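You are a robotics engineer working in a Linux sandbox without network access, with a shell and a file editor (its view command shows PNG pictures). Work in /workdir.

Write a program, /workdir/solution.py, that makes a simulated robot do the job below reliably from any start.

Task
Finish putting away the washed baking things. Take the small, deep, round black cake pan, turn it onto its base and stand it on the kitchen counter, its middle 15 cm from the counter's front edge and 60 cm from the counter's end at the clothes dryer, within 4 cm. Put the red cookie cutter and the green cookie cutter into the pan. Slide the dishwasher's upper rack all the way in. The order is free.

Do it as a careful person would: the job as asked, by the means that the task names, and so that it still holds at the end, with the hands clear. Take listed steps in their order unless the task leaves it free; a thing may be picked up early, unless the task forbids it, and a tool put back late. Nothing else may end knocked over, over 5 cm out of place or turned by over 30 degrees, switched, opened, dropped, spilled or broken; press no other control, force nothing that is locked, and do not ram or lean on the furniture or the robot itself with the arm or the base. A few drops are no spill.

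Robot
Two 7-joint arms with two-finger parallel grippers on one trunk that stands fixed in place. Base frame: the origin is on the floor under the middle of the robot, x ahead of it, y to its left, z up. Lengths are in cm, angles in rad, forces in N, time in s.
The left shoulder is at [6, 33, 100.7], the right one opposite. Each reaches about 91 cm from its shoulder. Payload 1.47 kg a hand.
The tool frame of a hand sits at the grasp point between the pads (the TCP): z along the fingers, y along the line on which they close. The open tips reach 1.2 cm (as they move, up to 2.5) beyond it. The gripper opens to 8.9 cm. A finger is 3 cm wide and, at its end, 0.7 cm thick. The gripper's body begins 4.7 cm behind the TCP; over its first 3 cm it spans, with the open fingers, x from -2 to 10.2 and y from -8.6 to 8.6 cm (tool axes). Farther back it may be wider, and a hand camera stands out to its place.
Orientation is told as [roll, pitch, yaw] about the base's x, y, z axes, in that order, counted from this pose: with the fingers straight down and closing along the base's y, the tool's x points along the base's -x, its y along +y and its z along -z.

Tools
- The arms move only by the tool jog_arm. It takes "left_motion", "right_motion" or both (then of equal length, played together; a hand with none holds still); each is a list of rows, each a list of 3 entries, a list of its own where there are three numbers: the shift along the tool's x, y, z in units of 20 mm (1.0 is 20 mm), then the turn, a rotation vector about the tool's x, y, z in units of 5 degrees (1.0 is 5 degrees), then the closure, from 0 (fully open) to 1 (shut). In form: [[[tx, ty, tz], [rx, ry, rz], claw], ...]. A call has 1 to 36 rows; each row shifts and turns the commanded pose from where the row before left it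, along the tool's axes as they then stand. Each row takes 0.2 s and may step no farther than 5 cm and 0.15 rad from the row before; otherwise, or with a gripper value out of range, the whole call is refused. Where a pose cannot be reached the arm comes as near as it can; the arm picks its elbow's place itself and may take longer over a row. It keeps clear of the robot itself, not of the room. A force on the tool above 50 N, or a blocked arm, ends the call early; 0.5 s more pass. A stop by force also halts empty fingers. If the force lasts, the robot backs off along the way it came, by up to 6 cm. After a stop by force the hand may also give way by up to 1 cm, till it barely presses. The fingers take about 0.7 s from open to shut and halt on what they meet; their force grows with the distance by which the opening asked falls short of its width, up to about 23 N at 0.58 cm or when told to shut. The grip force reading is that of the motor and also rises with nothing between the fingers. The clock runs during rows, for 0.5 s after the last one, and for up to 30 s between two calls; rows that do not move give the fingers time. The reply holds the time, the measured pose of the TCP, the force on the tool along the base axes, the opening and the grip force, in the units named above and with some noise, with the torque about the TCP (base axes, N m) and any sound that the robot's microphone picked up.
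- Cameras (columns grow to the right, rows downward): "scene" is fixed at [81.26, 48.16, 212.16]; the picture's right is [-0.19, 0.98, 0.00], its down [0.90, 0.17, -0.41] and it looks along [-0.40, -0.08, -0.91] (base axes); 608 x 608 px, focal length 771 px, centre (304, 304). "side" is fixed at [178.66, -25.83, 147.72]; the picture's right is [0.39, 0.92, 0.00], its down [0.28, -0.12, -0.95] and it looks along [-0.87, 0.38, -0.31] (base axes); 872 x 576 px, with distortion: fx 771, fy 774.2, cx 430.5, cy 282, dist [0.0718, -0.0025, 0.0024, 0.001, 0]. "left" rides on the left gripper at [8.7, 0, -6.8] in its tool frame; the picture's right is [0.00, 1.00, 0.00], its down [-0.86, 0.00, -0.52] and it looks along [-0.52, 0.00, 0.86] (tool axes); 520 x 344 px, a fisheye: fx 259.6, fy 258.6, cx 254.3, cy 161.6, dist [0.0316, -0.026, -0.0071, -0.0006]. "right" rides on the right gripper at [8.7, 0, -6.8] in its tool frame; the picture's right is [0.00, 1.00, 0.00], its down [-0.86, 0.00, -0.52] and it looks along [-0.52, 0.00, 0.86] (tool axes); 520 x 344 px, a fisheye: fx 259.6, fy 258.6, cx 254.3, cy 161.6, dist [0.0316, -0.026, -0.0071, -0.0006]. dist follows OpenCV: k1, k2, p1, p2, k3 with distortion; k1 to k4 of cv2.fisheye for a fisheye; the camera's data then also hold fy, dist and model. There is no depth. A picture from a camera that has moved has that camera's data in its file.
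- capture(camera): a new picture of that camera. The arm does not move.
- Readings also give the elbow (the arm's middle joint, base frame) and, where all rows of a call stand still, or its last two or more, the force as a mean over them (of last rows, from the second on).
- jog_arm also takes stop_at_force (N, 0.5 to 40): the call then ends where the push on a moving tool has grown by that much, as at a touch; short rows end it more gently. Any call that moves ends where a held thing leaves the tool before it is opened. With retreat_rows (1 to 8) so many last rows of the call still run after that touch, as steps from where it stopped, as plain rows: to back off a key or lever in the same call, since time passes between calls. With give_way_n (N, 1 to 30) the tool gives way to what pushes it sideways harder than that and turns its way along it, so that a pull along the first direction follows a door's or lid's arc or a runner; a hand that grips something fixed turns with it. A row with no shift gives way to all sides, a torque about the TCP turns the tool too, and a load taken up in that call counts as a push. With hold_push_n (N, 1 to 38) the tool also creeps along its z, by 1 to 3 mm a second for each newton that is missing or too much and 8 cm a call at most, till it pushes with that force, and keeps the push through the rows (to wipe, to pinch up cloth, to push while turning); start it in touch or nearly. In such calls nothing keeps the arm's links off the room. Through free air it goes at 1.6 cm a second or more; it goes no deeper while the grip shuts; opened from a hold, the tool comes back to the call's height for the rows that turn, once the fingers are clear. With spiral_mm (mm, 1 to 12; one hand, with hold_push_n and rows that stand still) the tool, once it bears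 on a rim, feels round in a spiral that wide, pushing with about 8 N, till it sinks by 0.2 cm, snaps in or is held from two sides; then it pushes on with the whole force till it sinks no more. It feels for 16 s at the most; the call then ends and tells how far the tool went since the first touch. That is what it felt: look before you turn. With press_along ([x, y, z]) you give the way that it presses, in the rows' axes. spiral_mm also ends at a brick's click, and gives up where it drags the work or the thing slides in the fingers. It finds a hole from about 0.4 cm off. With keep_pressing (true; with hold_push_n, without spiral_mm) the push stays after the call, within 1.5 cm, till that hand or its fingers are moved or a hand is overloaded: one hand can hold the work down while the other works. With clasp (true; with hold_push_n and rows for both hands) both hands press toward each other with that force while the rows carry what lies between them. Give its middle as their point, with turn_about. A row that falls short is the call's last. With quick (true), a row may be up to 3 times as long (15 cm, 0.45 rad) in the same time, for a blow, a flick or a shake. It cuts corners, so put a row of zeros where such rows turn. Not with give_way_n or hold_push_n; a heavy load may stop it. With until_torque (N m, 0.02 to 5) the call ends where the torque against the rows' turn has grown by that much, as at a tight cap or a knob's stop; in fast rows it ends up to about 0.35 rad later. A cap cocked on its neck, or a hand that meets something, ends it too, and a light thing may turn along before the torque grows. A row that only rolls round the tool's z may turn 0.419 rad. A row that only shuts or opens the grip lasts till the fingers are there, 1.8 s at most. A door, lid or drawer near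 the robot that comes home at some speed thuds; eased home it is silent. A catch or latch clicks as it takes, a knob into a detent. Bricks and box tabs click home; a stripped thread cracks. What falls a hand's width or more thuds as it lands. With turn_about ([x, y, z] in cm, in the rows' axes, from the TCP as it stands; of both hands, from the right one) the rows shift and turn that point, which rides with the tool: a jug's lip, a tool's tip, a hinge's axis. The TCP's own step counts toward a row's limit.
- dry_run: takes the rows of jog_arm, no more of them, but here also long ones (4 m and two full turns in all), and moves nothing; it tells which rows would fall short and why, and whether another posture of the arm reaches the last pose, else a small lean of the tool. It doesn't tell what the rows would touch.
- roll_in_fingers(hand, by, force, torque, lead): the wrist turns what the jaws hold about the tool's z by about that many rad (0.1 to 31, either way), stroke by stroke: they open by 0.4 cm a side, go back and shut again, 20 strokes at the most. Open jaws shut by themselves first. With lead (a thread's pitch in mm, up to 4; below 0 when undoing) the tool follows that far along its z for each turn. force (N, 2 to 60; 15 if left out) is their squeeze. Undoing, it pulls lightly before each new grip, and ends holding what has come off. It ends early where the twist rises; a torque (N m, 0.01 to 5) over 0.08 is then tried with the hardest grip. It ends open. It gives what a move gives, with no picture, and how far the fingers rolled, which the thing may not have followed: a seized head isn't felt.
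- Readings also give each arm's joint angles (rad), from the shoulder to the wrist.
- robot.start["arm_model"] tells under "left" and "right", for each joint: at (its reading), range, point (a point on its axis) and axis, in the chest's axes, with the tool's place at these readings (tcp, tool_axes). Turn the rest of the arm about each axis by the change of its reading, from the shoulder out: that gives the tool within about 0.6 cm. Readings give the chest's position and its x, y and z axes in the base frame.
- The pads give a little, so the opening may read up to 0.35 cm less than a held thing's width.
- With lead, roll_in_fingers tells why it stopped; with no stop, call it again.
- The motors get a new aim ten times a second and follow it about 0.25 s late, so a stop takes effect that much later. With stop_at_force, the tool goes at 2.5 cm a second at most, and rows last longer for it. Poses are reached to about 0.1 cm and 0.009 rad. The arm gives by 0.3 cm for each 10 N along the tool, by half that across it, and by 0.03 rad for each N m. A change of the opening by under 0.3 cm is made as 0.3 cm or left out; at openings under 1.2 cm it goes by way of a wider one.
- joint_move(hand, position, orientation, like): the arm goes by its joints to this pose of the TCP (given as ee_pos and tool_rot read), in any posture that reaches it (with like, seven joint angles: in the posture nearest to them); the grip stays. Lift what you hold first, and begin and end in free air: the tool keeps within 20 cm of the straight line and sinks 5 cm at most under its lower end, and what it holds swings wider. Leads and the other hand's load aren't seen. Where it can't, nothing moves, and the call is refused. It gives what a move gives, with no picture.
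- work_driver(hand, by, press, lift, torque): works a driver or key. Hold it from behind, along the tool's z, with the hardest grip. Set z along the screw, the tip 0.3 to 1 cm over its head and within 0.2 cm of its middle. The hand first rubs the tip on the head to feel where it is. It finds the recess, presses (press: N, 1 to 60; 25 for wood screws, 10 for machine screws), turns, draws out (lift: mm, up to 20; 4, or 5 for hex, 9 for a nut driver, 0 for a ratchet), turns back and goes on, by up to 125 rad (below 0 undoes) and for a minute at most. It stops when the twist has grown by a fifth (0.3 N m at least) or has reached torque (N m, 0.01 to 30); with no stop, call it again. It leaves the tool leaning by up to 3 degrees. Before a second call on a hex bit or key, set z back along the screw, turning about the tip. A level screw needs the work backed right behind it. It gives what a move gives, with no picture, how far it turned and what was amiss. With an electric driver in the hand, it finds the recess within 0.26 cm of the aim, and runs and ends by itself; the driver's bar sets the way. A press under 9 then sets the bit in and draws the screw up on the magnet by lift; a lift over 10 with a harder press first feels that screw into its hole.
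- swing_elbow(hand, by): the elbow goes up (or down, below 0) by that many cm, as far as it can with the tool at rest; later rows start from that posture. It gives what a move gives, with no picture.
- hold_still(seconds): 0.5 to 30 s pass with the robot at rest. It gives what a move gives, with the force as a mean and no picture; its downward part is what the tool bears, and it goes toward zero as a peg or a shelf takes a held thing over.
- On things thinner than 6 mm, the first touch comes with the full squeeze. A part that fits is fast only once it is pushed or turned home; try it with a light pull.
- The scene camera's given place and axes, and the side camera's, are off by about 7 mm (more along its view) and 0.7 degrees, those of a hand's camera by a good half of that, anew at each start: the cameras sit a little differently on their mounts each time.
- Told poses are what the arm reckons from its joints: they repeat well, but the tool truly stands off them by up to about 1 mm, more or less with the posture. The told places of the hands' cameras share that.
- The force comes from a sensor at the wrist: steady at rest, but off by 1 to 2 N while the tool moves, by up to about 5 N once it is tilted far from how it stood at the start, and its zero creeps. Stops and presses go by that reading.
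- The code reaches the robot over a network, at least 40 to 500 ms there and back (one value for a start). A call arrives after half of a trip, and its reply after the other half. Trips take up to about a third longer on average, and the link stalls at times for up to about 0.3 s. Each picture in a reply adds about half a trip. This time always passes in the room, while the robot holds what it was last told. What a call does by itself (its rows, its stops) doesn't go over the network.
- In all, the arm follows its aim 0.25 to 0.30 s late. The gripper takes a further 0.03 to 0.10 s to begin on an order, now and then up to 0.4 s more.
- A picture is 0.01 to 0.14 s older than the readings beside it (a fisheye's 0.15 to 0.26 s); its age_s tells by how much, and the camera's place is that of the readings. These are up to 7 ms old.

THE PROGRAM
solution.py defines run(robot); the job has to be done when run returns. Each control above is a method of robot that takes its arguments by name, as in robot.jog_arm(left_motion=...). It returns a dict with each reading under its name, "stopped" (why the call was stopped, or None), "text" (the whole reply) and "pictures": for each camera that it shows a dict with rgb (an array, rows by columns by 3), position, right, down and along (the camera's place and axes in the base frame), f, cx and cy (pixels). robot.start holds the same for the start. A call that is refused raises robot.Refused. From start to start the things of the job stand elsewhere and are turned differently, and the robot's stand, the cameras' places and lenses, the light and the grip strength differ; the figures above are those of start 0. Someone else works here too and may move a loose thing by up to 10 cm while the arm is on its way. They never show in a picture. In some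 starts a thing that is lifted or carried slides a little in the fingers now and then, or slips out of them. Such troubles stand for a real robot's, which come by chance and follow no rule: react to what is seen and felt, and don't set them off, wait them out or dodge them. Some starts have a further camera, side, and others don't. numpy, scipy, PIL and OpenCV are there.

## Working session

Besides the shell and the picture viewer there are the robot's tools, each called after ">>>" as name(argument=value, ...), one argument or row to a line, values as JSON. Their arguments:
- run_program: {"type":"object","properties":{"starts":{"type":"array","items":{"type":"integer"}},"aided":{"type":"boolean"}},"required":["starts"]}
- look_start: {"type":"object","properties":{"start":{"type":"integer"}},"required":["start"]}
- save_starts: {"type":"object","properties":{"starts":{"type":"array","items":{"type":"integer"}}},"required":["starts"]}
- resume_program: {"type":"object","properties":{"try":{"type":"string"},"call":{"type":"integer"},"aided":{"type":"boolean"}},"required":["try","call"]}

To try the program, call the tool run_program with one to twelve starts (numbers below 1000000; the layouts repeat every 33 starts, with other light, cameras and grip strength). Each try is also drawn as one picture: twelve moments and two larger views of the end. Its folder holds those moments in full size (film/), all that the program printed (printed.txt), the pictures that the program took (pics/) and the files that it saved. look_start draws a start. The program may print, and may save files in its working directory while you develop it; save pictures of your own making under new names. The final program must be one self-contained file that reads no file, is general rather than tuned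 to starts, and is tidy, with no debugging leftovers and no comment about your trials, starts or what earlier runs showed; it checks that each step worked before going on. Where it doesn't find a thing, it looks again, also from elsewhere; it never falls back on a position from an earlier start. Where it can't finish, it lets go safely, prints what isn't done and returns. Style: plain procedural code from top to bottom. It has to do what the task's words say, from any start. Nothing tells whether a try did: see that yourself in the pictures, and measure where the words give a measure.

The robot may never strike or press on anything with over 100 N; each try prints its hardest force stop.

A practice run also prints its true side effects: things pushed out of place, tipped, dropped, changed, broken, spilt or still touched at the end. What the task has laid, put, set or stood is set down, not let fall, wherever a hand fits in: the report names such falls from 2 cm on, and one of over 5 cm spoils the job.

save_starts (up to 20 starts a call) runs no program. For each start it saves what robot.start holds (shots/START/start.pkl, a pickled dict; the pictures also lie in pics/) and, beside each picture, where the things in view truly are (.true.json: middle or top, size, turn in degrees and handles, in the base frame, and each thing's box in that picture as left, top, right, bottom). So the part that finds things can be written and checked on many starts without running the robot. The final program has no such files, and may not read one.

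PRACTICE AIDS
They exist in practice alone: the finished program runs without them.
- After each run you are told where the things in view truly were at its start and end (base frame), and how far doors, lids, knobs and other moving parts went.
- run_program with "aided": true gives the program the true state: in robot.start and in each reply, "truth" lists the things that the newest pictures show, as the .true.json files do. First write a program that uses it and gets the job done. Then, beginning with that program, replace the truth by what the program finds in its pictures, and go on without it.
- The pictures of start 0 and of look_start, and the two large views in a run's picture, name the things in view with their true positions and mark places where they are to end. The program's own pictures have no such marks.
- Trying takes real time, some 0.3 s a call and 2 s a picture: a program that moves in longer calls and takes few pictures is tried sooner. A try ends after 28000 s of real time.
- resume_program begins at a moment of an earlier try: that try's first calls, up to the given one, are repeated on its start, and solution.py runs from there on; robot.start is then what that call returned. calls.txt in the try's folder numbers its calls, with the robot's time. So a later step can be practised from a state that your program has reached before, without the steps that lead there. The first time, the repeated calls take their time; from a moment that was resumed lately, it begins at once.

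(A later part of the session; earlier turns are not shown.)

View /workdir/v/a.png

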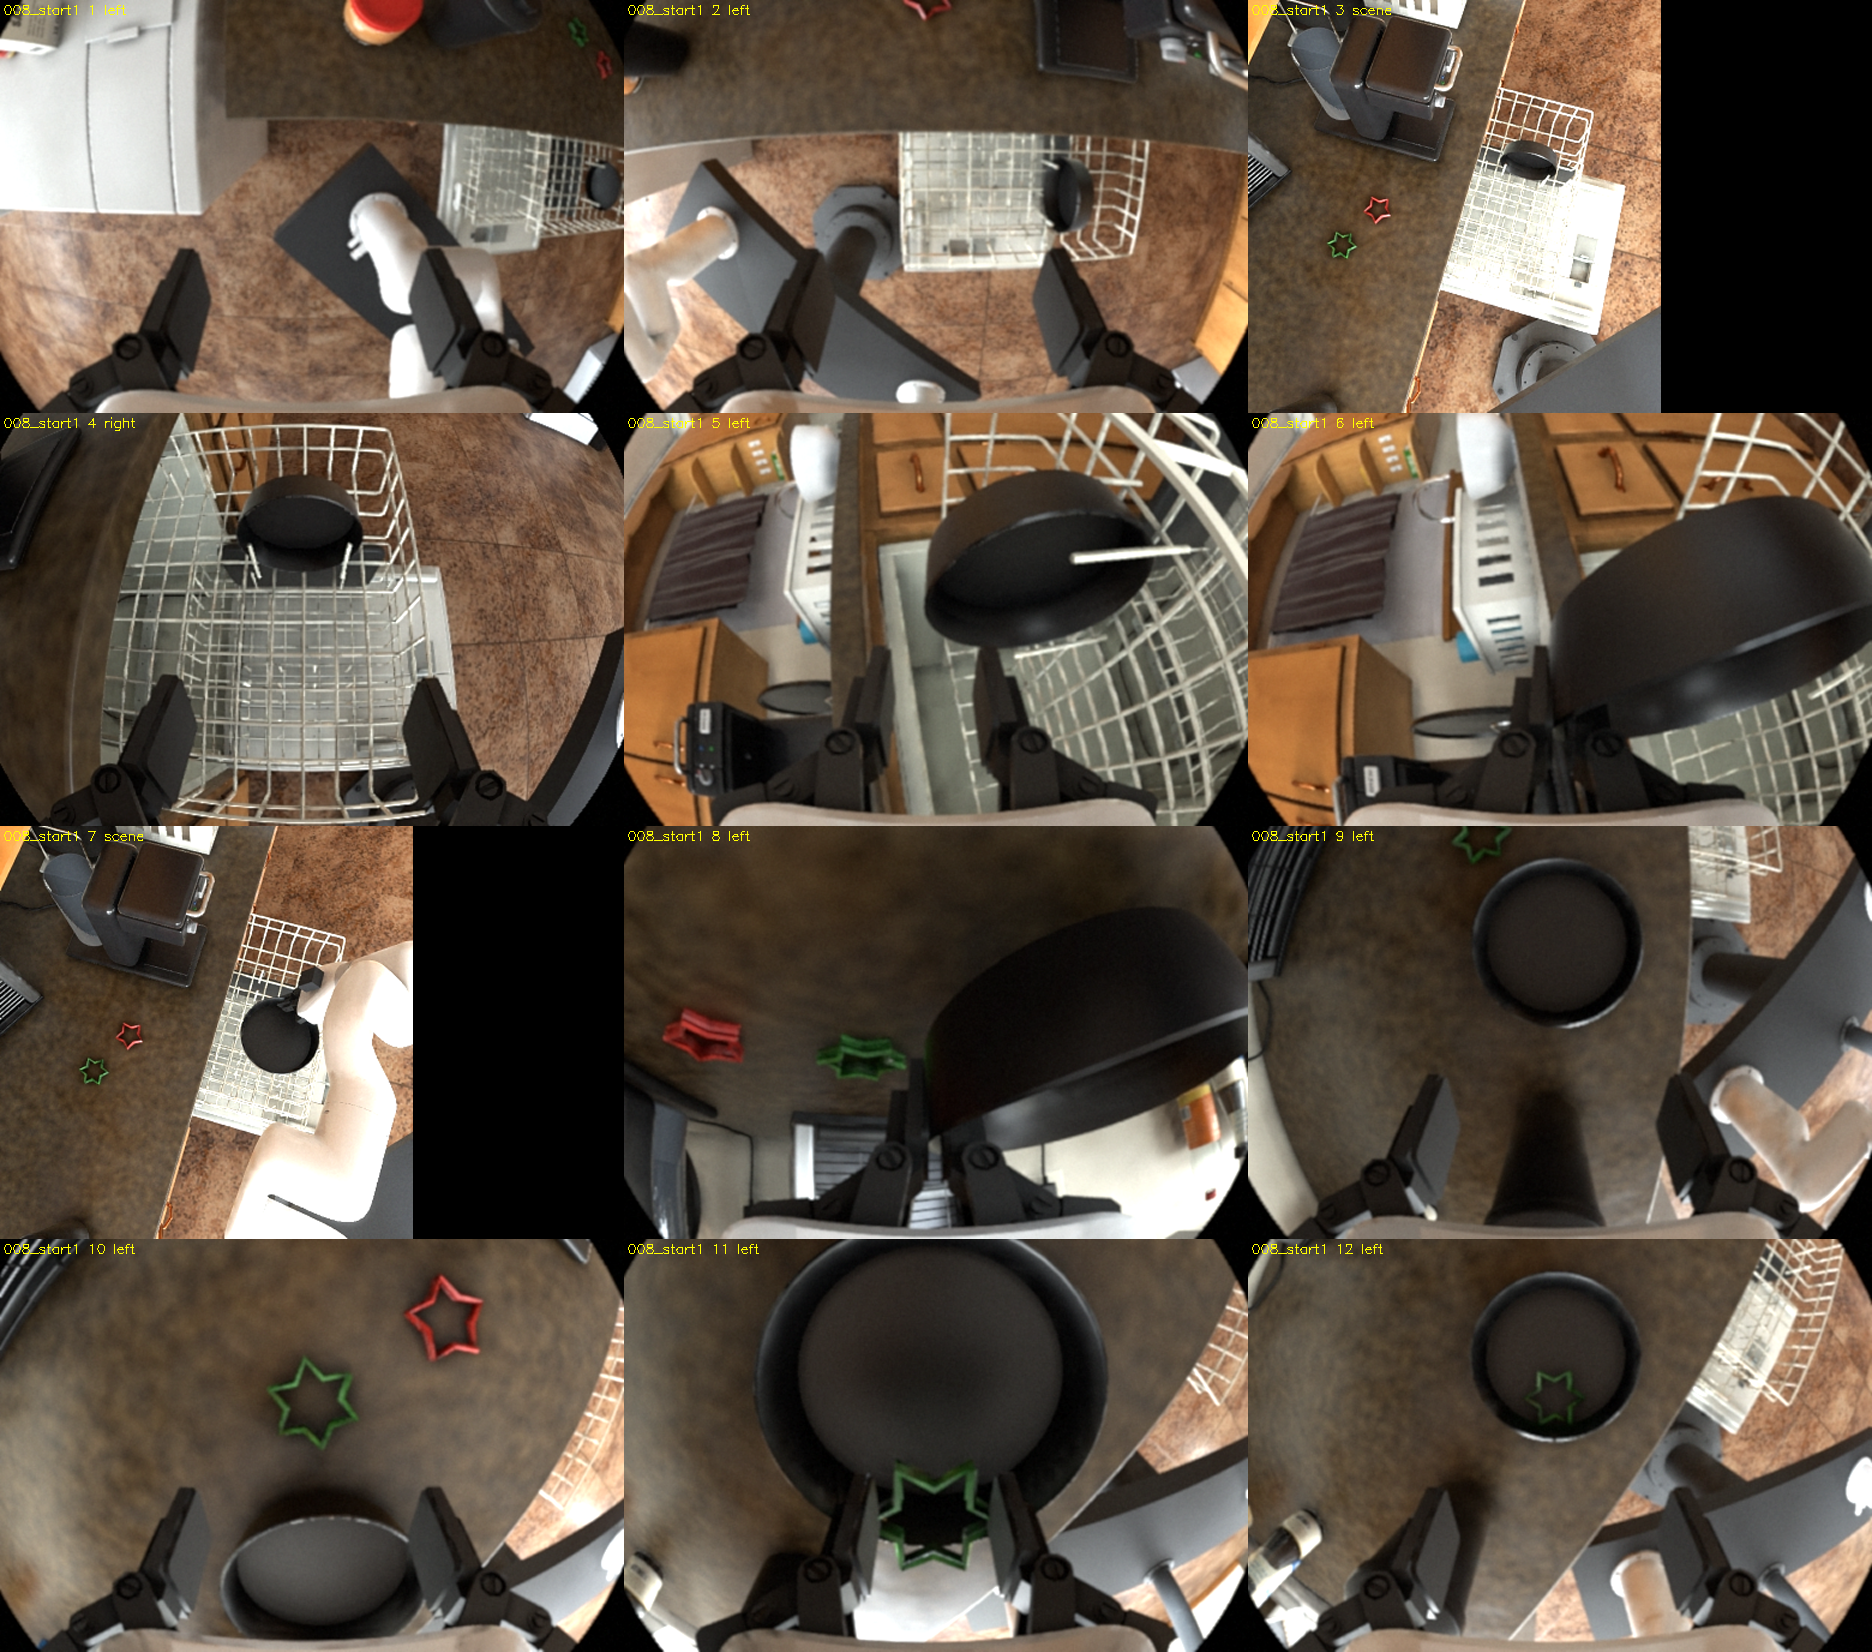

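```bash
cd /workdir && wc -l src/*.py && cat src/10_head.py src/20_geom.py src/30_kin.py
```

```text
   65 src/10_head.py
   82 src/20_geom.py
  136 src/30_kin.py
  119 src/40_move.py
  204 src/50_see.py
  475 src/60_task.py
   35 src/90_debug.py
 1116 total
"""Stands the cake pan on the counter, puts both cookie cutters into it and slides the rack in.

Lengths are in cm. Places are told in the room's frame: its origin lies on the floor under the
counter's front edge, in front of the pan's goal; x runs along the counter away from the dryer,
y into the counter and z up. A pose is a pair (position, matrix with the axes as its columns).
The pan is a pair too: its middle, and its axis, which points out of its opening.
"""
import cv2
import numpy as np
from scipy.ndimage import map_coordinates
from scipy.spatial.transform import Rotation

# The job
GOAL = np.array([0.0, 15.0])
GOAL_FROM_END = 60.0
COLOURS = ("red", "green")

# Sizes of the things and of the furniture
COUNTER_Z, COUNTER_THICKNESS = 91.0, 4.0
PAN_RIM, PAN_BASE, PAN_DEPTH = 7.7, 7.35, 4.2
CUTTER_WIDTH, CUTTER_REACH, CUTTER_HEIGHT = 4.8, 3.4, 1.2
RACK_SIDES, RACK_FLOOR, RACK_TOP = (12.5, 64.5), 65.6, 76.0
RACK_OUT, RACK_SHUT = -28.0, 9.5    # its front at the two ends of its runners

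# What the arms keep clear of, as boxes (x from, to, y from, to, z from, to)
FURNITURE = [
    (-60, 200, 0, 70, 87, 91),      # counter top
    (-60, 10, -1, 70, 0, 87),       # drawers
    (67, 200, -1, 70, 0, 87),       # cupboards
    (-140, -61, -14, 70, 0, 94),    # dryer
    (-140, -60, 10, 70, 94, 125),   # things on the dryer
    (-70, 75, 27, 70, 131, 220),    # wall cupboards
    (-39, 3, 28, 70, 122, 131),     # radio
    (-30, -19, 11, 21, 91, 113),    # shaker
    (-60, -30, 11, 70, 91, 116),    # tub and bottles
    (0, 32, 37, 70, 91, 123),       # heater
    (32, 48, 8.5, 40, 91, 93.5),    # brewer: tray
    (32, 48, 20, 40, 91, 118),      # brewer: column
    (32, 48, 6.5, 40, 108, 119),    # brewer: head
    (48, 200, 30, 70, 91, 125),     # pizza pan
    (70, 200, 2, 70, 91, 115),      # basket and bowl
    (8, 69, -62, 5, 0, 55),         # dishwasher door and lower rack
]
RACK = [(*RACK_SIDES, RACK_OUT, 60, 63, 68), (*RACK_SIDES, RACK_OUT, RACK_OUT + 2, 63, RACK_TOP + 0.3),
        *[(side - 0.5, side + 0.5, RACK_OUT, 60, 63, RACK_TOP + 0.3) for side in RACK_SIDES]]

# The robot
HANDS = ("left", "right")
BEAM = (-14, 15, -48, 48, 68, 74)       # the beam that carries the arms, in the base frame
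MAST = (-9, -9, 0, 0, 0, 220, 3)
FULL_GAP, CUTTER_GAP, RIM_GAP = 8.9, 8.4, 3.4
ELBOW_STRAIGHT = 0.5
X, Y, Z = np.eye(3)
TOOL_DOWN = np.diag([-1.0, 1.0, -1.0])
CAMERA = np.array([8.66, 0.0, -6.82])   # a hand's camera and its right, down and along, in the tool's frame
CAMERA_AXES = np.array([[0, -0.856, -0.517], [1, 0, 0], [0, -0.517, 0.856]])
SIGHT = np.array([-0.29, 0, 0.957])     # the middle of the view that the fingers leave free

state = {}


class Trouble(Exception):
    """A step that did not work and may be tried again."""


# ---------------------------------------------------------------- geometry

def unit(v):
    return np.asarray(v, float) / np.linalg.norm(v)


def turn(axis, degrees):
    return Rotation.from_rotvec(unit(axis) * np.radians(degrees)).as_matrix()


def frame(z, x):
    """Axes with this z and with their x as near as can be to the given one."""
    z = unit(z)
    x = unit(x - z * (x @ z))
    return np.column_stack([x, np.cross(z, x), z])


def upright(yaw, lean):
    """Tool axes with the fingers down, turned about the vertical and leant about their closing line."""
    return turn(Z, yaw) @ TOOL_DOWN @ turn(Y, lean)


def circle(count):
    angles = np.linspace(0, 2 * np.pi, count, endpoint=False)
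    return np.column_stack([np.cos(angles), np.sin(angles)])


def grid(xs, ys, z):
    return np.stack(np.meshgrid(xs, ys, [z], indexing="ij"), -1)[:, :, 0]


def box_distance(points, box):
    """The points' distances from a box. A seventh number widens the box by that radius on its four sides."""
    x, y, z = np.moveaxis(np.maximum(0, np.maximum(box[0:6:2] - points, points - box[1:6:2])), -1, 0)
    return np.hypot(np.maximum(0, np.hypot(x, y) - sum(box[6:])), z)


def on_counter(xy, height=0.0):
    return np.array([xy[0], xy[1], COUNTER_Z + height])


def shifted(pose, by):
    return pose[0] + by, pose[1]


def to_room(points):
    return (np.asarray(points, float) - state["origin"]) @ state["axes"]


def to_base(points):
    return state["origin"] + np.asarray(points, float) @ state["axes"].T


def move_room(origin, heading):
    """Puts the room's frame at this point and heading (degrees), both told in the frame so far."""
    state["origin"] = to_base([origin[0], origin[1], 0])
    state["axes"] = state["axes"] @ turn(Z, heading)


def tool_pose(hand):
    reading = state["reading"]
    axes = Rotation.from_euler("xyz", reading[hand + "_tool_rot"]).as_matrix() @ TOOL_DOWN
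    return to_room(reading[hand + "_ee_pos"]), state["axes"].T @ axes


def other(hand):
    return HANDS[hand == "left"]


def joints(hand):
    return np.array([state["reading"][hand + "_joint angles"]], float)


def gap(hand):
    return state["reading"][hand + "_grip_width"]


def tip_length(opening):
    """How far the finger tips reach beyond the TCP: they swing on links 5.5 cm long."""
    return np.sqrt(5.5 ** 2 - (opening / 2 - 0.9) ** 2) - 3.0


# ---------------------------------------------------------------- model of the arms

def chain(hand, q):
    """For each row of joint angles: the joints' points and axes, and the tool's place and axes."""
    model, chest = state["arms"][hand], state["reading"]["chest position"]
    rot = np.tile(state["axes"].T @ np.transpose(state["reading"]["chest axes"]), (len(q), 1, 1))
    shift = to_room(chest)
    points, axes = [], []
    for j in range(7):
        points.append(rot @ model["point"][j] + shift)
        axes.append(rot @ model["axis"][j])
        rot = rot @ Rotation.from_rotvec(np.outer(q[:, j] - model["at"][j], model["axis"][j])).as_matrix()
        shift = points[-1] - rot @ model["point"][j]
    return np.stack(points, 1), np.stack(axes, 1), rot @ model["tcp"] + shift, rot @ model["tool_axes"].T


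def solve(hand, q, position, axes, rounds):
    """Moves the joints toward the poses by least steps, as the robot does. Gives angles and misses."""
    low, high = state["arms"][hand]["range"].T
    for _ in range(rounds):
        points, spins, tcp, tool = chain(hand, q)
        twist = Rotation.from_matrix(axes @ tool.transpose(0, 2, 1)).as_rotvec()
        error = np.concatenate([position - tcp, 20 * twist], 1)
        rates = np.concatenate([np.cross(spins, tcp[:, None] - points), 20 * spins], 2)
        step = (rates @ np.linalg.solve(rates.transpose(0, 2, 1) @ rates + np.eye(6), error[..., None]))[..., 0]
        step *= np.minimum(1, 0.4 / (np.abs(step).max(1, keepdims=True) + 1e-9))
        q = np.clip(q + step, low, high)
    return q, np.linalg.norm(error, axis=1)


def arm_balls(hand, q, opening):
    """Centres and radii of balls that cover the arm: 3 on the upper arm, then elbow, forearm and hand."""
    points, spins, tcp, tool = chain(hand, q)
    shoulder, elbow, wrist = points[:, 1], points[:, 3], points[:, 5]
    back = spins[:, 4] * np.sum((elbow - wrist) * spins[:, 4], 1, keepdims=True)
    balls = [(shoulder + (elbow - shoulder) * share, 8.0) for share in (0.0, 0.33, 0.67)]
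    for side in (-1, 1):
        balls += [(elbow + side * 6 * spins[:, 3], 7.0), (wrist + 0.85 * back + side * 5 * spins[:, 3], 7.0)]
    balls += [(wrist + 0.65 * back, 6.5), (wrist + 0.45 * back, 5.5)]
    for side in (-1, 1):
        balls += [(wrist + 0.24 * back + side * 3.5 * spins[:, 5], 4.5), (wrist + side * 4.7 * spins[:, 5], 4.8)]
    half = opening / 2
    gripper = [(0, 0, -24.5, 5.0), (0, 0, -20, 4.5), (0, 0, -16, 4.5), (0, 0, -12, 4.6),
               (8.7, 0, -7.5, 2.3), (5.5, 0, -10.5, 1.5), (-4, 0, -9.5, 2.5)]
    for side in (-1, 1):
        gripper += [(0, side * 2.6, -7.8, 3.2), (0, side * (2.6 + half), -4.6, 1.7), (0, side * (1.0 + half), -2, 1.5)]
    balls += [(tcp + tool @ np.array(ball[:3], float), ball[3]) for ball in gripper]
    return np.stack([centre for centre, _ in balls], 1), np.array([radius for _, radius in balls])


def clearance(hand, q, opening, boxes, other_q):
    """For each row of joint angles, the arm's least distance from the boxes and from the robot itself."""
    centres, radii = arm_balls(hand, q, opening)
    own = to_base(centres)
    others, other_radii = arm_balls(other(hand), other_q, FULL_GAP)
    free = np.min([box_distance(centres, box) for box in boxes] + [box_distance(own, BEAM), box_distance(own, MAST)], 0)
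    free = np.minimum(free, (np.linalg.norm(centres[:, :, None] - others[0], axis=-1) - other_radii).min(2) - 2)
    root = np.concatenate([centres[:, :1] - np.outer([8, 16, 24], Z), centres[:, :3]], 1)
    folded = np.linalg.norm(centres[:, 10:, None] - root[:, None], axis=-1).min(2) - 7.5
    free[:, 10:] = np.minimum(free[:, 10:], folded)
    return (free - radii)[:, 1:].min(1)


def postures(hand):
    """The arm's joint angles as they are, and others with the elbow high, to search from."""
    side = 1 if hand == "left" else -1
    others = [[base, -0.2, swing, 1.7, wrist, bend, roll]
              for base, swing in ((-0.7 * side, 0.2 * side), (0.7 * side, -0.2 * side))
              for wrist, bend in ((0, 1.4), (-1.6, 0.9), (1.6, 0.9), (0, -0.6)) for roll in (-2.0, 0.0, 2.0)]
    return np.concatenate([joints(hand), others])


def plan(hands, options, opening, boxes, from_here=False):
    """Rates options (cost, poses to pass in straight lines, choice) by reach and clearance.

    Gives those that work as (cost, hand, joint angles at the first pose, poses, choice), the best first.
    With from_here the way begins at the arm's present posture. The other arm is taken to be at rest.
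    """
    rated = []
    for hand in hands if options else ():
        ways = [[tool_pose(hand)] * from_here + list(poses) for _, poses, _ in options]
        seeds = joints(hand) if from_here else postures(hand)
        which = np.repeat(np.arange(len(options)), len(seeds))
        places = np.array([[pose[0] for pose in way] for way in ways])[which]
        axes = np.array([[pose[1] for pose in way] for way in ways])[which]
        q, miss = solve(hand, np.tile(seeds, (len(options), 1)), places[:, 0], axes[:, 0], 25)
        first, least, slack = q, np.full(len(q), 99.0), np.full(len(q), 99.0)
        low, high = state["arms"][hand]["range"].T
        low = np.where(np.arange(7) == 3, ELBOW_STRAIGHT, low)
        steps = [(0, 0.0)] * (not from_here)
        for leg in range(1, places.shape[1]):
            length = np.linalg.norm(places[:, leg] - places[:, leg - 1], axis=1).max()
            angle = Rotation.from_matrix(axes[:, leg] @ axes[:, leg - 1].transpose(0, 2, 1)).magnitude().max()
            count = int(max(length / 3, angle / 0.15)) + 1
            steps += [(leg, left / count) for left in range(count - 1, -1, -1)]
        for leg, left in steps:
            twist = Rotation.from_matrix(axes[:, leg - 1] @ axes[:, leg].transpose(0, 2, 1)).as_rotvec()
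            before = q
            q, miss = solve(hand, q, places[:, leg] + left * (places[:, leg - 1] - places[:, leg]),
                            Rotation.from_rotvec(left * twist).as_matrix() @ axes[:, leg], 4)
            least = np.minimum(least, clearance(hand, q, opening, boxes, state["rest"][other(hand)]))
            slack = np.minimum(slack, np.minimum(q - low, high - q).min(1))
            keep = (miss < 0.2) & (least > 0.7) & (slack > 0.03) & (np.abs(q - before).max(1) < 0.6)
            q, first, least, slack, which, places, axes = (a[keep] for a in (q, first, least, slack, which, places, axes))
            if not len(q):
                break
        if len(q):
            elbow = chain(hand, first)[0][:, 3, 2] - state["reading"]["chest position"][2]
            costs = (np.maximum(0, 4 - least) + 8 * np.maximum(0, 0.35 - slack) + 0.1 * np.maximum(0, 10 - elbow)
                     + 0.15 * np.abs(first - joints(hand)).sum(1))
            rated += [(options[k][0] + cost, hand, start, *options[k][1:]) for k, cost, start in zip(which, costs, first)]
    return sorted(rated, key=lambda entry: entry[0])


def route(hand, target, boxes):
    """Joint angles to pass on a clear way to the target angles, or None."""
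    here, opening = joints(hand)[0], gap(hand)
    low, high = state["arms"][hand]["range"].T
    ends = clearance(hand, np.array([here, target]), opening, boxes, joints(other(hand)))
    random = np.random.default_rng(0)
    for spread, count in ((0.0, 1), (0.3, 100), (0.7, 200), (1.2, 200)):
        stops = np.linspace(here, target, 4) + np.zeros((count, 1, 1))
        stops[:, 1:3] += spread * (random.normal(size=(count, 1, 7)) + 0.3 * random.normal(size=(count, 2, 7)))
        stops[:, 1:3] = np.clip(stops[:, 1:3], low + 0.05, high - 0.05)
        lengths = np.linalg.norm(np.diff(stops, axis=1), axis=2)
        dense = np.linspace(stops[:, :-1], stops[:, 1:], int(lengths.max() / 0.15) + 3, axis=2).reshape(count, -1, 7)
        free = clearance(hand, dense.reshape(-1, 7), opening, boxes, joints(other(hand))).reshape(count, -1)
        need = np.minimum(ends[0] - 0.3 + 4 * np.linalg.norm(dense - here, axis=2),
                          ends[1] - 0.3 + 4 * np.linalg.norm(dense - target, axis=2))
        clear = (free > np.minimum(need, 4.0)).all(1)
        if clear.any():
            best = stops[clear][lengths[clear].sum(1).argmin()]
            return best[1:] if spread else best[-1:]
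    return None
```

```bash
cd /workdir && cat src/40_move.py src/50_see.py
```

```text
# ---------------------------------------------------------------- moving

def room_boxes():
    """The furniture and the rack; while the counter's end is unknown, each may be anywhere along the counter."""
    if not state["end_found"]:
        return [(-300, 300, *box[2:]) for box in FURNITURE + RACK]
    return FURNITURE + ([] if state["rack_shut"] else RACK)


def pan_boxes():
    if state["pan"] is None:
        return []
    centre, axis = state["pan"]
    flat = abs(axis[2]) > 0.99
    half = PAN_RIM * np.sqrt(np.maximum(0, 1 - axis ** 2)) * (not flat) + PAN_DEPTH / 2 * np.abs(axis)
    return [(*np.column_stack([centre - half, centre + half]).ravel(), PAN_RIM * flat)]


def cutter_boxes(but=None):
    return [(x, x, y, y, COUNTER_Z, COUNTER_Z + CUTTER_HEIGHT, CUTTER_REACH)
            for colour, (x, y) in state["cutters"].items() if colour != but]


def rows_through(hand, poses, opening, pace):
    """Rows for straight lines from the tool's pose through the poses, in steps of up to pace cm."""
    place, axes = tool_pose(hand)
    closure = float(np.clip(1 - opening / FULL_GAP, 0, 1))
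    rows = []
    for next_place, next_axes in poses:
        twist = Rotation.from_matrix(axes.T @ next_axes).as_rotvec()
        count = int(max(np.linalg.norm(next_place - place) / pace, np.linalg.norm(twist) / min(0.05 * pace, 0.14))) + 1
        for _ in range(count):
            rows.append([(axes.T @ (next_place - place) / count / 2).tolist(), (np.degrees(twist) / count / 5).tolist(), closure])
            axes = axes @ Rotation.from_rotvec(twist / count).as_matrix()
        place = next_place
    return rows


def jog(hand, rows, **limits):
    """Plays the rows. Gives the reason if they were stopped early."""
    for first in range(0, len(rows), 36):
        state["reading"] = state["robot"].jog_arm(**{hand + "_motion": rows[first:first + 36]}, **limits)
        debug('jog', hand, len(rows), limits)
        if state["reading"]["stopped"]:
            return state["reading"]["stopped"]
    return None


def glide(hand, poses, pace=3.0, **limits):
    """Moves through the poses with the grip as it is, and checks that the tool arrives."""
    stopped = jog(hand, rows_through(hand, poses, state["opening"][hand], pace), **limits)
    if stopped:
        raise Trouble(f"the {hand} arm was stopped: {stopped}")
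    if np.linalg.norm(tool_pose(hand)[0] - poses[-1][0]) > 1.0:
        raise Trouble(f"the {hand} hand fell short")


def touch(hand, pose, force, pace=0.4):
    """Moves toward the pose until the tool meets something. Tells whether it did."""
    return bool(jog(hand, rows_through(hand, [pose], state["opening"][hand], pace), stop_at_force=force))


def grip(hand, opening):
    state["opening"][hand] = opening
    closure = float(np.clip(1 - opening / FULL_GAP, 0, 1))
    jog(hand, [[[0, 0, 0], [0, 0, 0], closure]] * 2)


def swing(hand, stops):
    """Takes the arm through these joint angles in short hops."""
    for stop in stops:
        here = joints(hand)[0]
        hops = np.linspace(here, stop, int(np.abs(stop - here).max() / 0.7) + 2)[1:]
        _, _, places, axes = chain(hand, hops)
        for q, place, tool in zip(hops, places, axes):
            angles = Rotation.from_matrix(state["axes"] @ tool @ TOOL_DOWN).as_euler("xyz")
            try:
                state["reading"] = state["robot"].joint_move(
                    hand=hand, position=to_base(place).tolist(), orientation=angles.tolist(), like=q.tolist())
            except state["robot"].Refused as refusal:
                raise Trouble(f"a move of the {hand} arm was refused: {refusal}")
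            debug('swing', hand, q.round(2), (joints(hand)[0] - q).round(2))
            if state["reading"]["stopped"]:
                raise Trouble(f"the {hand} arm was stopped: {state['reading']['stopped']}")


def choose_rest(hand):
    """Finds a posture in which the arm is high and out of the way, at its own side of the robot."""
    side = 1 if hand == "left" else -1
    shoulder = chain(hand, joints(hand))[0][0, 1]
    options = []
    for outward in (0, 20, 40, 60):
        away = state["axes"].T @ turn(Z, side * outward) @ X
        options.append((-outward / 20, [(shoulder + 30 * away + 22 * Z, frame(-Z, turn(Z, side * 90) @ away))], None))
    for _, _, q, _, _ in plan([hand], options, FULL_GAP, room_boxes())[:1]:
        state["rest"][hand] = q[None]


def park(hand):
    if np.abs(joints(hand) - state["rest"][hand]).max() > 0.2:
        stops = route(hand, state["rest"][hand][0], room_boxes() + pan_boxes())
        if stops is None:
            raise Trouble(f"the {hand} arm has no clear way to its resting place")
        swing(hand, stops)


def go_to_best(options, opening, boxes, purpose, hands=HANDS):
    """Takes an empty hand to the first pose of the best option. Gives the hand and the option's choice."""
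    for cost, hand, start, poses, choice in plan(hands, options, opening, boxes)[:12]:
        park(other(hand))
        stops = route(hand, start, room_boxes() + pan_boxes())
        if stops is not None:
            debug('plan', purpose, hand, round(cost, 2), len(stops), poses[0][0].round(1), poses[0][1][:, 2].round(2), poses[0][1][:, 0].round(2), choice)
            swing(hand, stops)
            grip(hand, opening)
            return hand, choice
    raise Trouble(f"no arm has a clear way to {purpose}")


# ---------------------------------------------------------------- seeing

def camera_axes(picture):
    return state["axes"].T @ np.column_stack([picture["right"], picture["down"], picture["along"]])


def prepared(picture, camera):
    """The picture with its log colours, the camera's true place and a mask of where no gripper shows."""
    height, width = picture["rgb"].shape[:2]
    picture = dict(picture, log=np.log(picture["rgb"].astype(np.float32) + 8), clear=np.ones((height, width), bool))
    if camera in HANDS:
        if camera not in state["mounts"] and gap(camera) > 3:
            measure_mount(picture, camera)
        error = state["axes"] @ camera_axes(picture) @ state["mounts"].get(camera, np.zeros(3))
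        down, across = np.mgrid[:height, :width] - np.array([picture["cy"], picture["cx"]])[:, None, None]
        beside = np.maximum(0, np.abs(across) - 35 - 11 * gap(camera))
        clear = (down < np.minimum(25 + 1.2 * beside, 100)) & (np.hypot(down, across) < 1.06 * picture["f"])
        picture.update(position=picture["position"] + error, clear=clear)
    return picture


def look(camera):
    return prepared(state["robot"].capture(camera=camera)["pictures"][camera], camera)


def measure_mount(picture, hand):
    """Notes how far a hand's camera sits off its told place, from where the fingers' two screws show."""
    axes = camera_axes(picture) @ CAMERA_AXES.T
    screw = np.array([1.5, gap(hand) / 2 + 1.0, tip_length(gap(hand)) - 4.62]) - CAMERA
    span = np.arange(-1.6, 1.6, 0.04)
    window, ring = grid(span, span, 0).reshape(-1, 3)[:, [2, 0, 1]], np.column_stack([np.zeros(16), circle(16)])
    seen = []
    for side in (-1, 1):
        spots = screw * [1, side, 1] + window
        head, groove, wide_groove, link = (
            sample(picture, brightness(picture), to_room(picture["position"]) + (spots[:, None] + radius * ring) @ axes.T)
            for radius in (0.2, 0.33, 0.39, 0.52))
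        scores = np.nansum(np.clip(np.minimum(head, link) - np.minimum(groove, wide_groove), -0.2, 0.2), 1) / len(ring)
        state.setdefault('dbg2', []).append(round(float(scores.max()), 2))
        if scores.max() > 0.12:
            seen.append(spots[scores.argmax()])
    if len(seen) == 2 and abs(seen[0][2] - seen[1][2]) < 0.2:
        scale = (seen[1][1] - seen[0][1]) / (2 * screw[1])
        state["mounts"][hand] = (screw * [1, 0, 1] - np.mean(seen, 0) / scale) @ CAMERA_AXES


def pixels_of(picture, points):
    """Rows and columns at which points of the room show."""
    x, y, z = np.moveaxis((points - to_room(picture["position"])) @ camera_axes(picture), -1, 0)
    if picture.get("model") == "fisheye":
        radius = np.hypot(x, y) + 1e-9
        angle = np.arctan2(radius, z)
        scale = angle * np.polyval([*picture["dist"][::-1], 1], np.minimum(angle, 1.3) ** 2) / radius
    else:
        scale = 1 / np.maximum(z, 1e-3)
    return np.stack([picture["cy"] + picture.get("fy", picture["f"]) * y * scale, picture["cx"] + picture["f"] * x * scale])


def sample(picture, layer, points):
    """A layer's values where these points show, and NaN where they are out of view."""
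    return map_coordinates(np.where(picture["clear"], layer, np.nan), pixels_of(picture, points), order=1, cval=np.nan)


def brightness(picture):
    return cv2.GaussianBlur(picture["log"].mean(2), (0, 0), 0.7)


def edge_scores(picture, headings, distances):
    """For lines at these headings and distances from the origin: how clearly the dark counter begins there."""
    span = np.arange(-150, 150, 0.4)
    top_view = sample(picture, brightness(picture), grid(span, span, COUNTER_Z)).astype(np.float32)
    camera = to_room(picture["position"])
    shrink = (camera[2] - COUNTER_Z) / (camera[2] - COUNTER_Z + COUNTER_THICKNESS)
    scores = []
    for heading in headings:
        axes = turn(Z, heading)
        foot = (camera @ axes)[1]
        # From in front, the dark begins at the top's lower edge.
        lines = np.minimum(distances, foot + (distances - foot) * shrink)
        strips = []
        for across in (-0.7, -0.2, 0.8, 1.8, 3.8, 5.8):
            cells = ((grid(np.arange(-110, 110, 2.5), lines + across, 0) @ axes.T - span[0]) / 0.4).astype(np.float32)
            strips.append(cv2.remap(top_view, cells[..., 1], cells[..., 0], cv2.INTER_LINEAR))
        scores.append(np.nansum(np.clip(np.max(strips[:2], 0) - np.max(strips[2:], 0), -0.3, 0.4), 0))
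    return np.array(scores)


def find_front_edge(pictures, headings, distances):
    """The heading (degrees) and the distance of the counter's front edge, or None."""
    scores = sum(cv2.dilate(edge_scores(picture, headings, distances), np.ones((3, 5))) for picture in pictures)
    scores = cv2.GaussianBlur(scores, (0, 0), 1.5)
    k, j = np.unravel_index(scores.argmax(), scores.shape)
    state['dbg'] = scores
    return (headings[k], distances[j]) if scores[k, j] > 4 * len(pictures) else None


def find_counter_end(picture):
    """Where along the front edge the dark counter ends at the bright dryer, or None."""
    xs = np.arange(-130, 20, 0.25)
    seen = np.median(sample(picture, brightness(picture), grid(xs, np.arange(1.5, 7), COUNTER_Z)), 1)
    windows = np.lib.stride_tricks.sliding_window_view(seen, 48)
    dryer, counter = np.median(windows[:, :12], 1), windows[:, 20:].max(1)
    steps = np.nan_to_num(dryer - counter)
    state['dbg'] = seen, steps
    if steps.max() < 0.4:
        return None
    best = steps.argmax()
    bright = np.flatnonzero(windows[best] > (dryer[best] + counter[best]) / 2)
    return xs[best + bright[-1]]


def pan_edges(picture, centres, axes):
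    """For each pan pose: pixels on its outline and on its floor's edge, the way to their brighter side, and which show."""
    first = np.cross(axes, [0.1, 1.0, 0.2])
    first /= np.linalg.norm(first, axis=1, keepdims=True)
    ways = circle(40)
    radials = ways @ np.stack([first, np.cross(axes, first)], 1)
    top, bottom = (centres[:, None] + side * axes[:, None] * PAN_DEPTH / 2 for side in (1, -1))
    rim, floor = top + PAN_RIM * radials, bottom + PAN_BASE * radials
    pixels = np.moveaxis(pixels_of(picture, np.concatenate([rim, floor], 1)), 0, -1)
    middle = pixels.mean(1, keepdims=True)
    limits = ((pixels - middle) @ ways.T).max(1)[:, None] / np.maximum(ways @ ways.T, 1e-3)
    outline, outward = middle + limits.min(2)[..., None] * ways, ways[limits.argmin(2)]

    floor_edge = pixels[:, len(ways):]
    inward = floor_edge.mean(1, keepdims=True) - floor_edge
    inward /= np.linalg.norm(inward, axis=2, keepdims=True) + 1e-9
    sight = to_room(picture["position"]) - floor
    height = np.maximum(1e-3, np.sum(sight * axes[:, None], 2, keepdims=True))
    shows = np.linalg.norm(floor + sight * PAN_DEPTH / height - top, axis=2) < PAN_RIM - 0.4
    return np.concatenate([outline, floor_edge], 1), np.concatenate([outward, inward], 1), np.hstack([shows | True, shows])


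def pan_scores(pictures, centres, axes, blur):
    """How well each pan pose fits the pictures, when these are blurred by so many cm."""
    scores = 0
    for picture in pictures:
        width = max(1.5, blur * picture["f"] / np.linalg.norm(centres.mean(0) - to_room(picture["position"])))
        layer = np.where(picture["clear"], cv2.GaussianBlur(picture["log"][..., 0], (0, 0), width / 2), np.nan)
        edge, brighter, shows = pan_edges(picture, centres, axes)
        bright, dark = (map_coordinates(layer, np.moveaxis(edge + side * width * brighter, -1, 0), order=1, cval=np.nan)
                        for side in (1, -1))
        scores = scores + 2 * np.nansum(np.tanh((bright - dark) / 0.4) * shows, 1) / shows.shape[1]
    return scores / len(pictures)


def fit_pan(pictures, pan, spread, sway):
    """The pan's pose near the given one that fits the pictures best, and the score of that fit.

    The search spreads by so many cm along the room's axes, and sways the pan's axis by so many rad.
    """
    random = np.random.default_rng(0)
    guess, scale = np.concatenate(pan), np.concatenate([spread, [sway] * 3])
    mean, covariance = np.zeros(6), np.eye(6)
    for blur in np.geomspace(0.6, 0.12, 12):
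        offsets = random.multivariate_normal(mean, covariance, 500)
        centres, axes = np.split(guess + offsets * scale, 2, axis=1)
        axes /= np.linalg.norm(axes, axis=1, keepdims=True)
        scores = pan_scores(pictures, centres, axes, blur)
        best = np.argsort(0.01 * np.sum(offsets ** 2, 1) - scores)[:40]
        mean, covariance = offsets[best].mean(0), 0.3 * covariance + np.cov(offsets[best].T)
    return (centres[best].mean(0), unit(axes[best].mean(0))), scores[best].mean()


def search_pan(pictures, spots, axes):
    """The pan's pose that fits best of all these places and axes, and the score of that fit."""
    centres, axes = np.repeat(spots, len(axes), 0), np.tile(axes, (len(spots), 1))
    best = np.concatenate([pan_scores(pictures, centres[k:k + 2000], axes[k:k + 2000], 0.9)
                           for k in range(0, len(axes), 2000)]).argmax()
    if axes[best, 2] > 0.99:
        return fit_pan(pictures, (centres[best], Z), [1.2, 1.2, 0], 0)
    fits = [fit_pan(pictures, (centres[best], axes[best] * [side, side, 1]), [1.2, 1.2, 0.2], 0.1) for side in (1, -1)]
    debug('flip', [round(fit[1], 2) for fit in fits])
    return max(fits, key=lambda fit: fit[1])


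def tint(picture, colour):
    """How strongly each pixel has the cutter's colour, from 0 to 1."""
    red, green, blue = cv2.GaussianBlur(picture["log"], (0, 0), 0.7).transpose(2, 0, 1)
    if colour == "red":
        return np.clip((red - green - 0.8 * np.maximum(0, green - blue) - 0.25) / 0.25, 0, 1)
    return np.clip((green - np.maximum(red, blue) - 0.04) / 0.14, 0, 1)


def spot_cutter(picture, colour):
    """The middle of the cutter, found as a ring of its colour on the counter, or None."""
    step = 0.2
    xs, ys = np.arange(-24, 62, step), np.arange(-5, 42, step)
    whole = dict(picture, clear=np.ones_like(picture["clear"]))
    points = grid(xs, ys, COUNTER_Z + CUTTER_HEIGHT / 2)
    seen = np.nan_to_num(sample(whole, tint(picture, colour), points))
    radius = np.hypot(*np.mgrid[-22:23, -22:23]) * step
    ring, around = (radius > 1.0) & (radius < 2.6), (radius > 3.3) & (radius < 4.4)
    scores = cv2.filter2D(seen, -1, ring / ring.sum() - 1.5 * around / around.sum(), borderType=cv2.BORDER_CONSTANT)
    best = np.unravel_index(scores.argmax(), scores.shape)
    state['dbg'] = scores[best], seen
    if scores[best] < 0.2:
        return None
    star = (seen > 0.4) & (np.linalg.norm(points - points[best], axis=2) < 3.8)
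    hull = cv2.moments(cv2.convexHull(points[star][:, :2].astype(np.float32)))
    debug('cutter', colour, round(float(scores[best]), 2), round(hull['m00'], 1), points[best][:2].round(1))
    return np.array([hull["m10"], hull["m01"]]) / hull["m00"] if hull["m00"] > 12 else None
```

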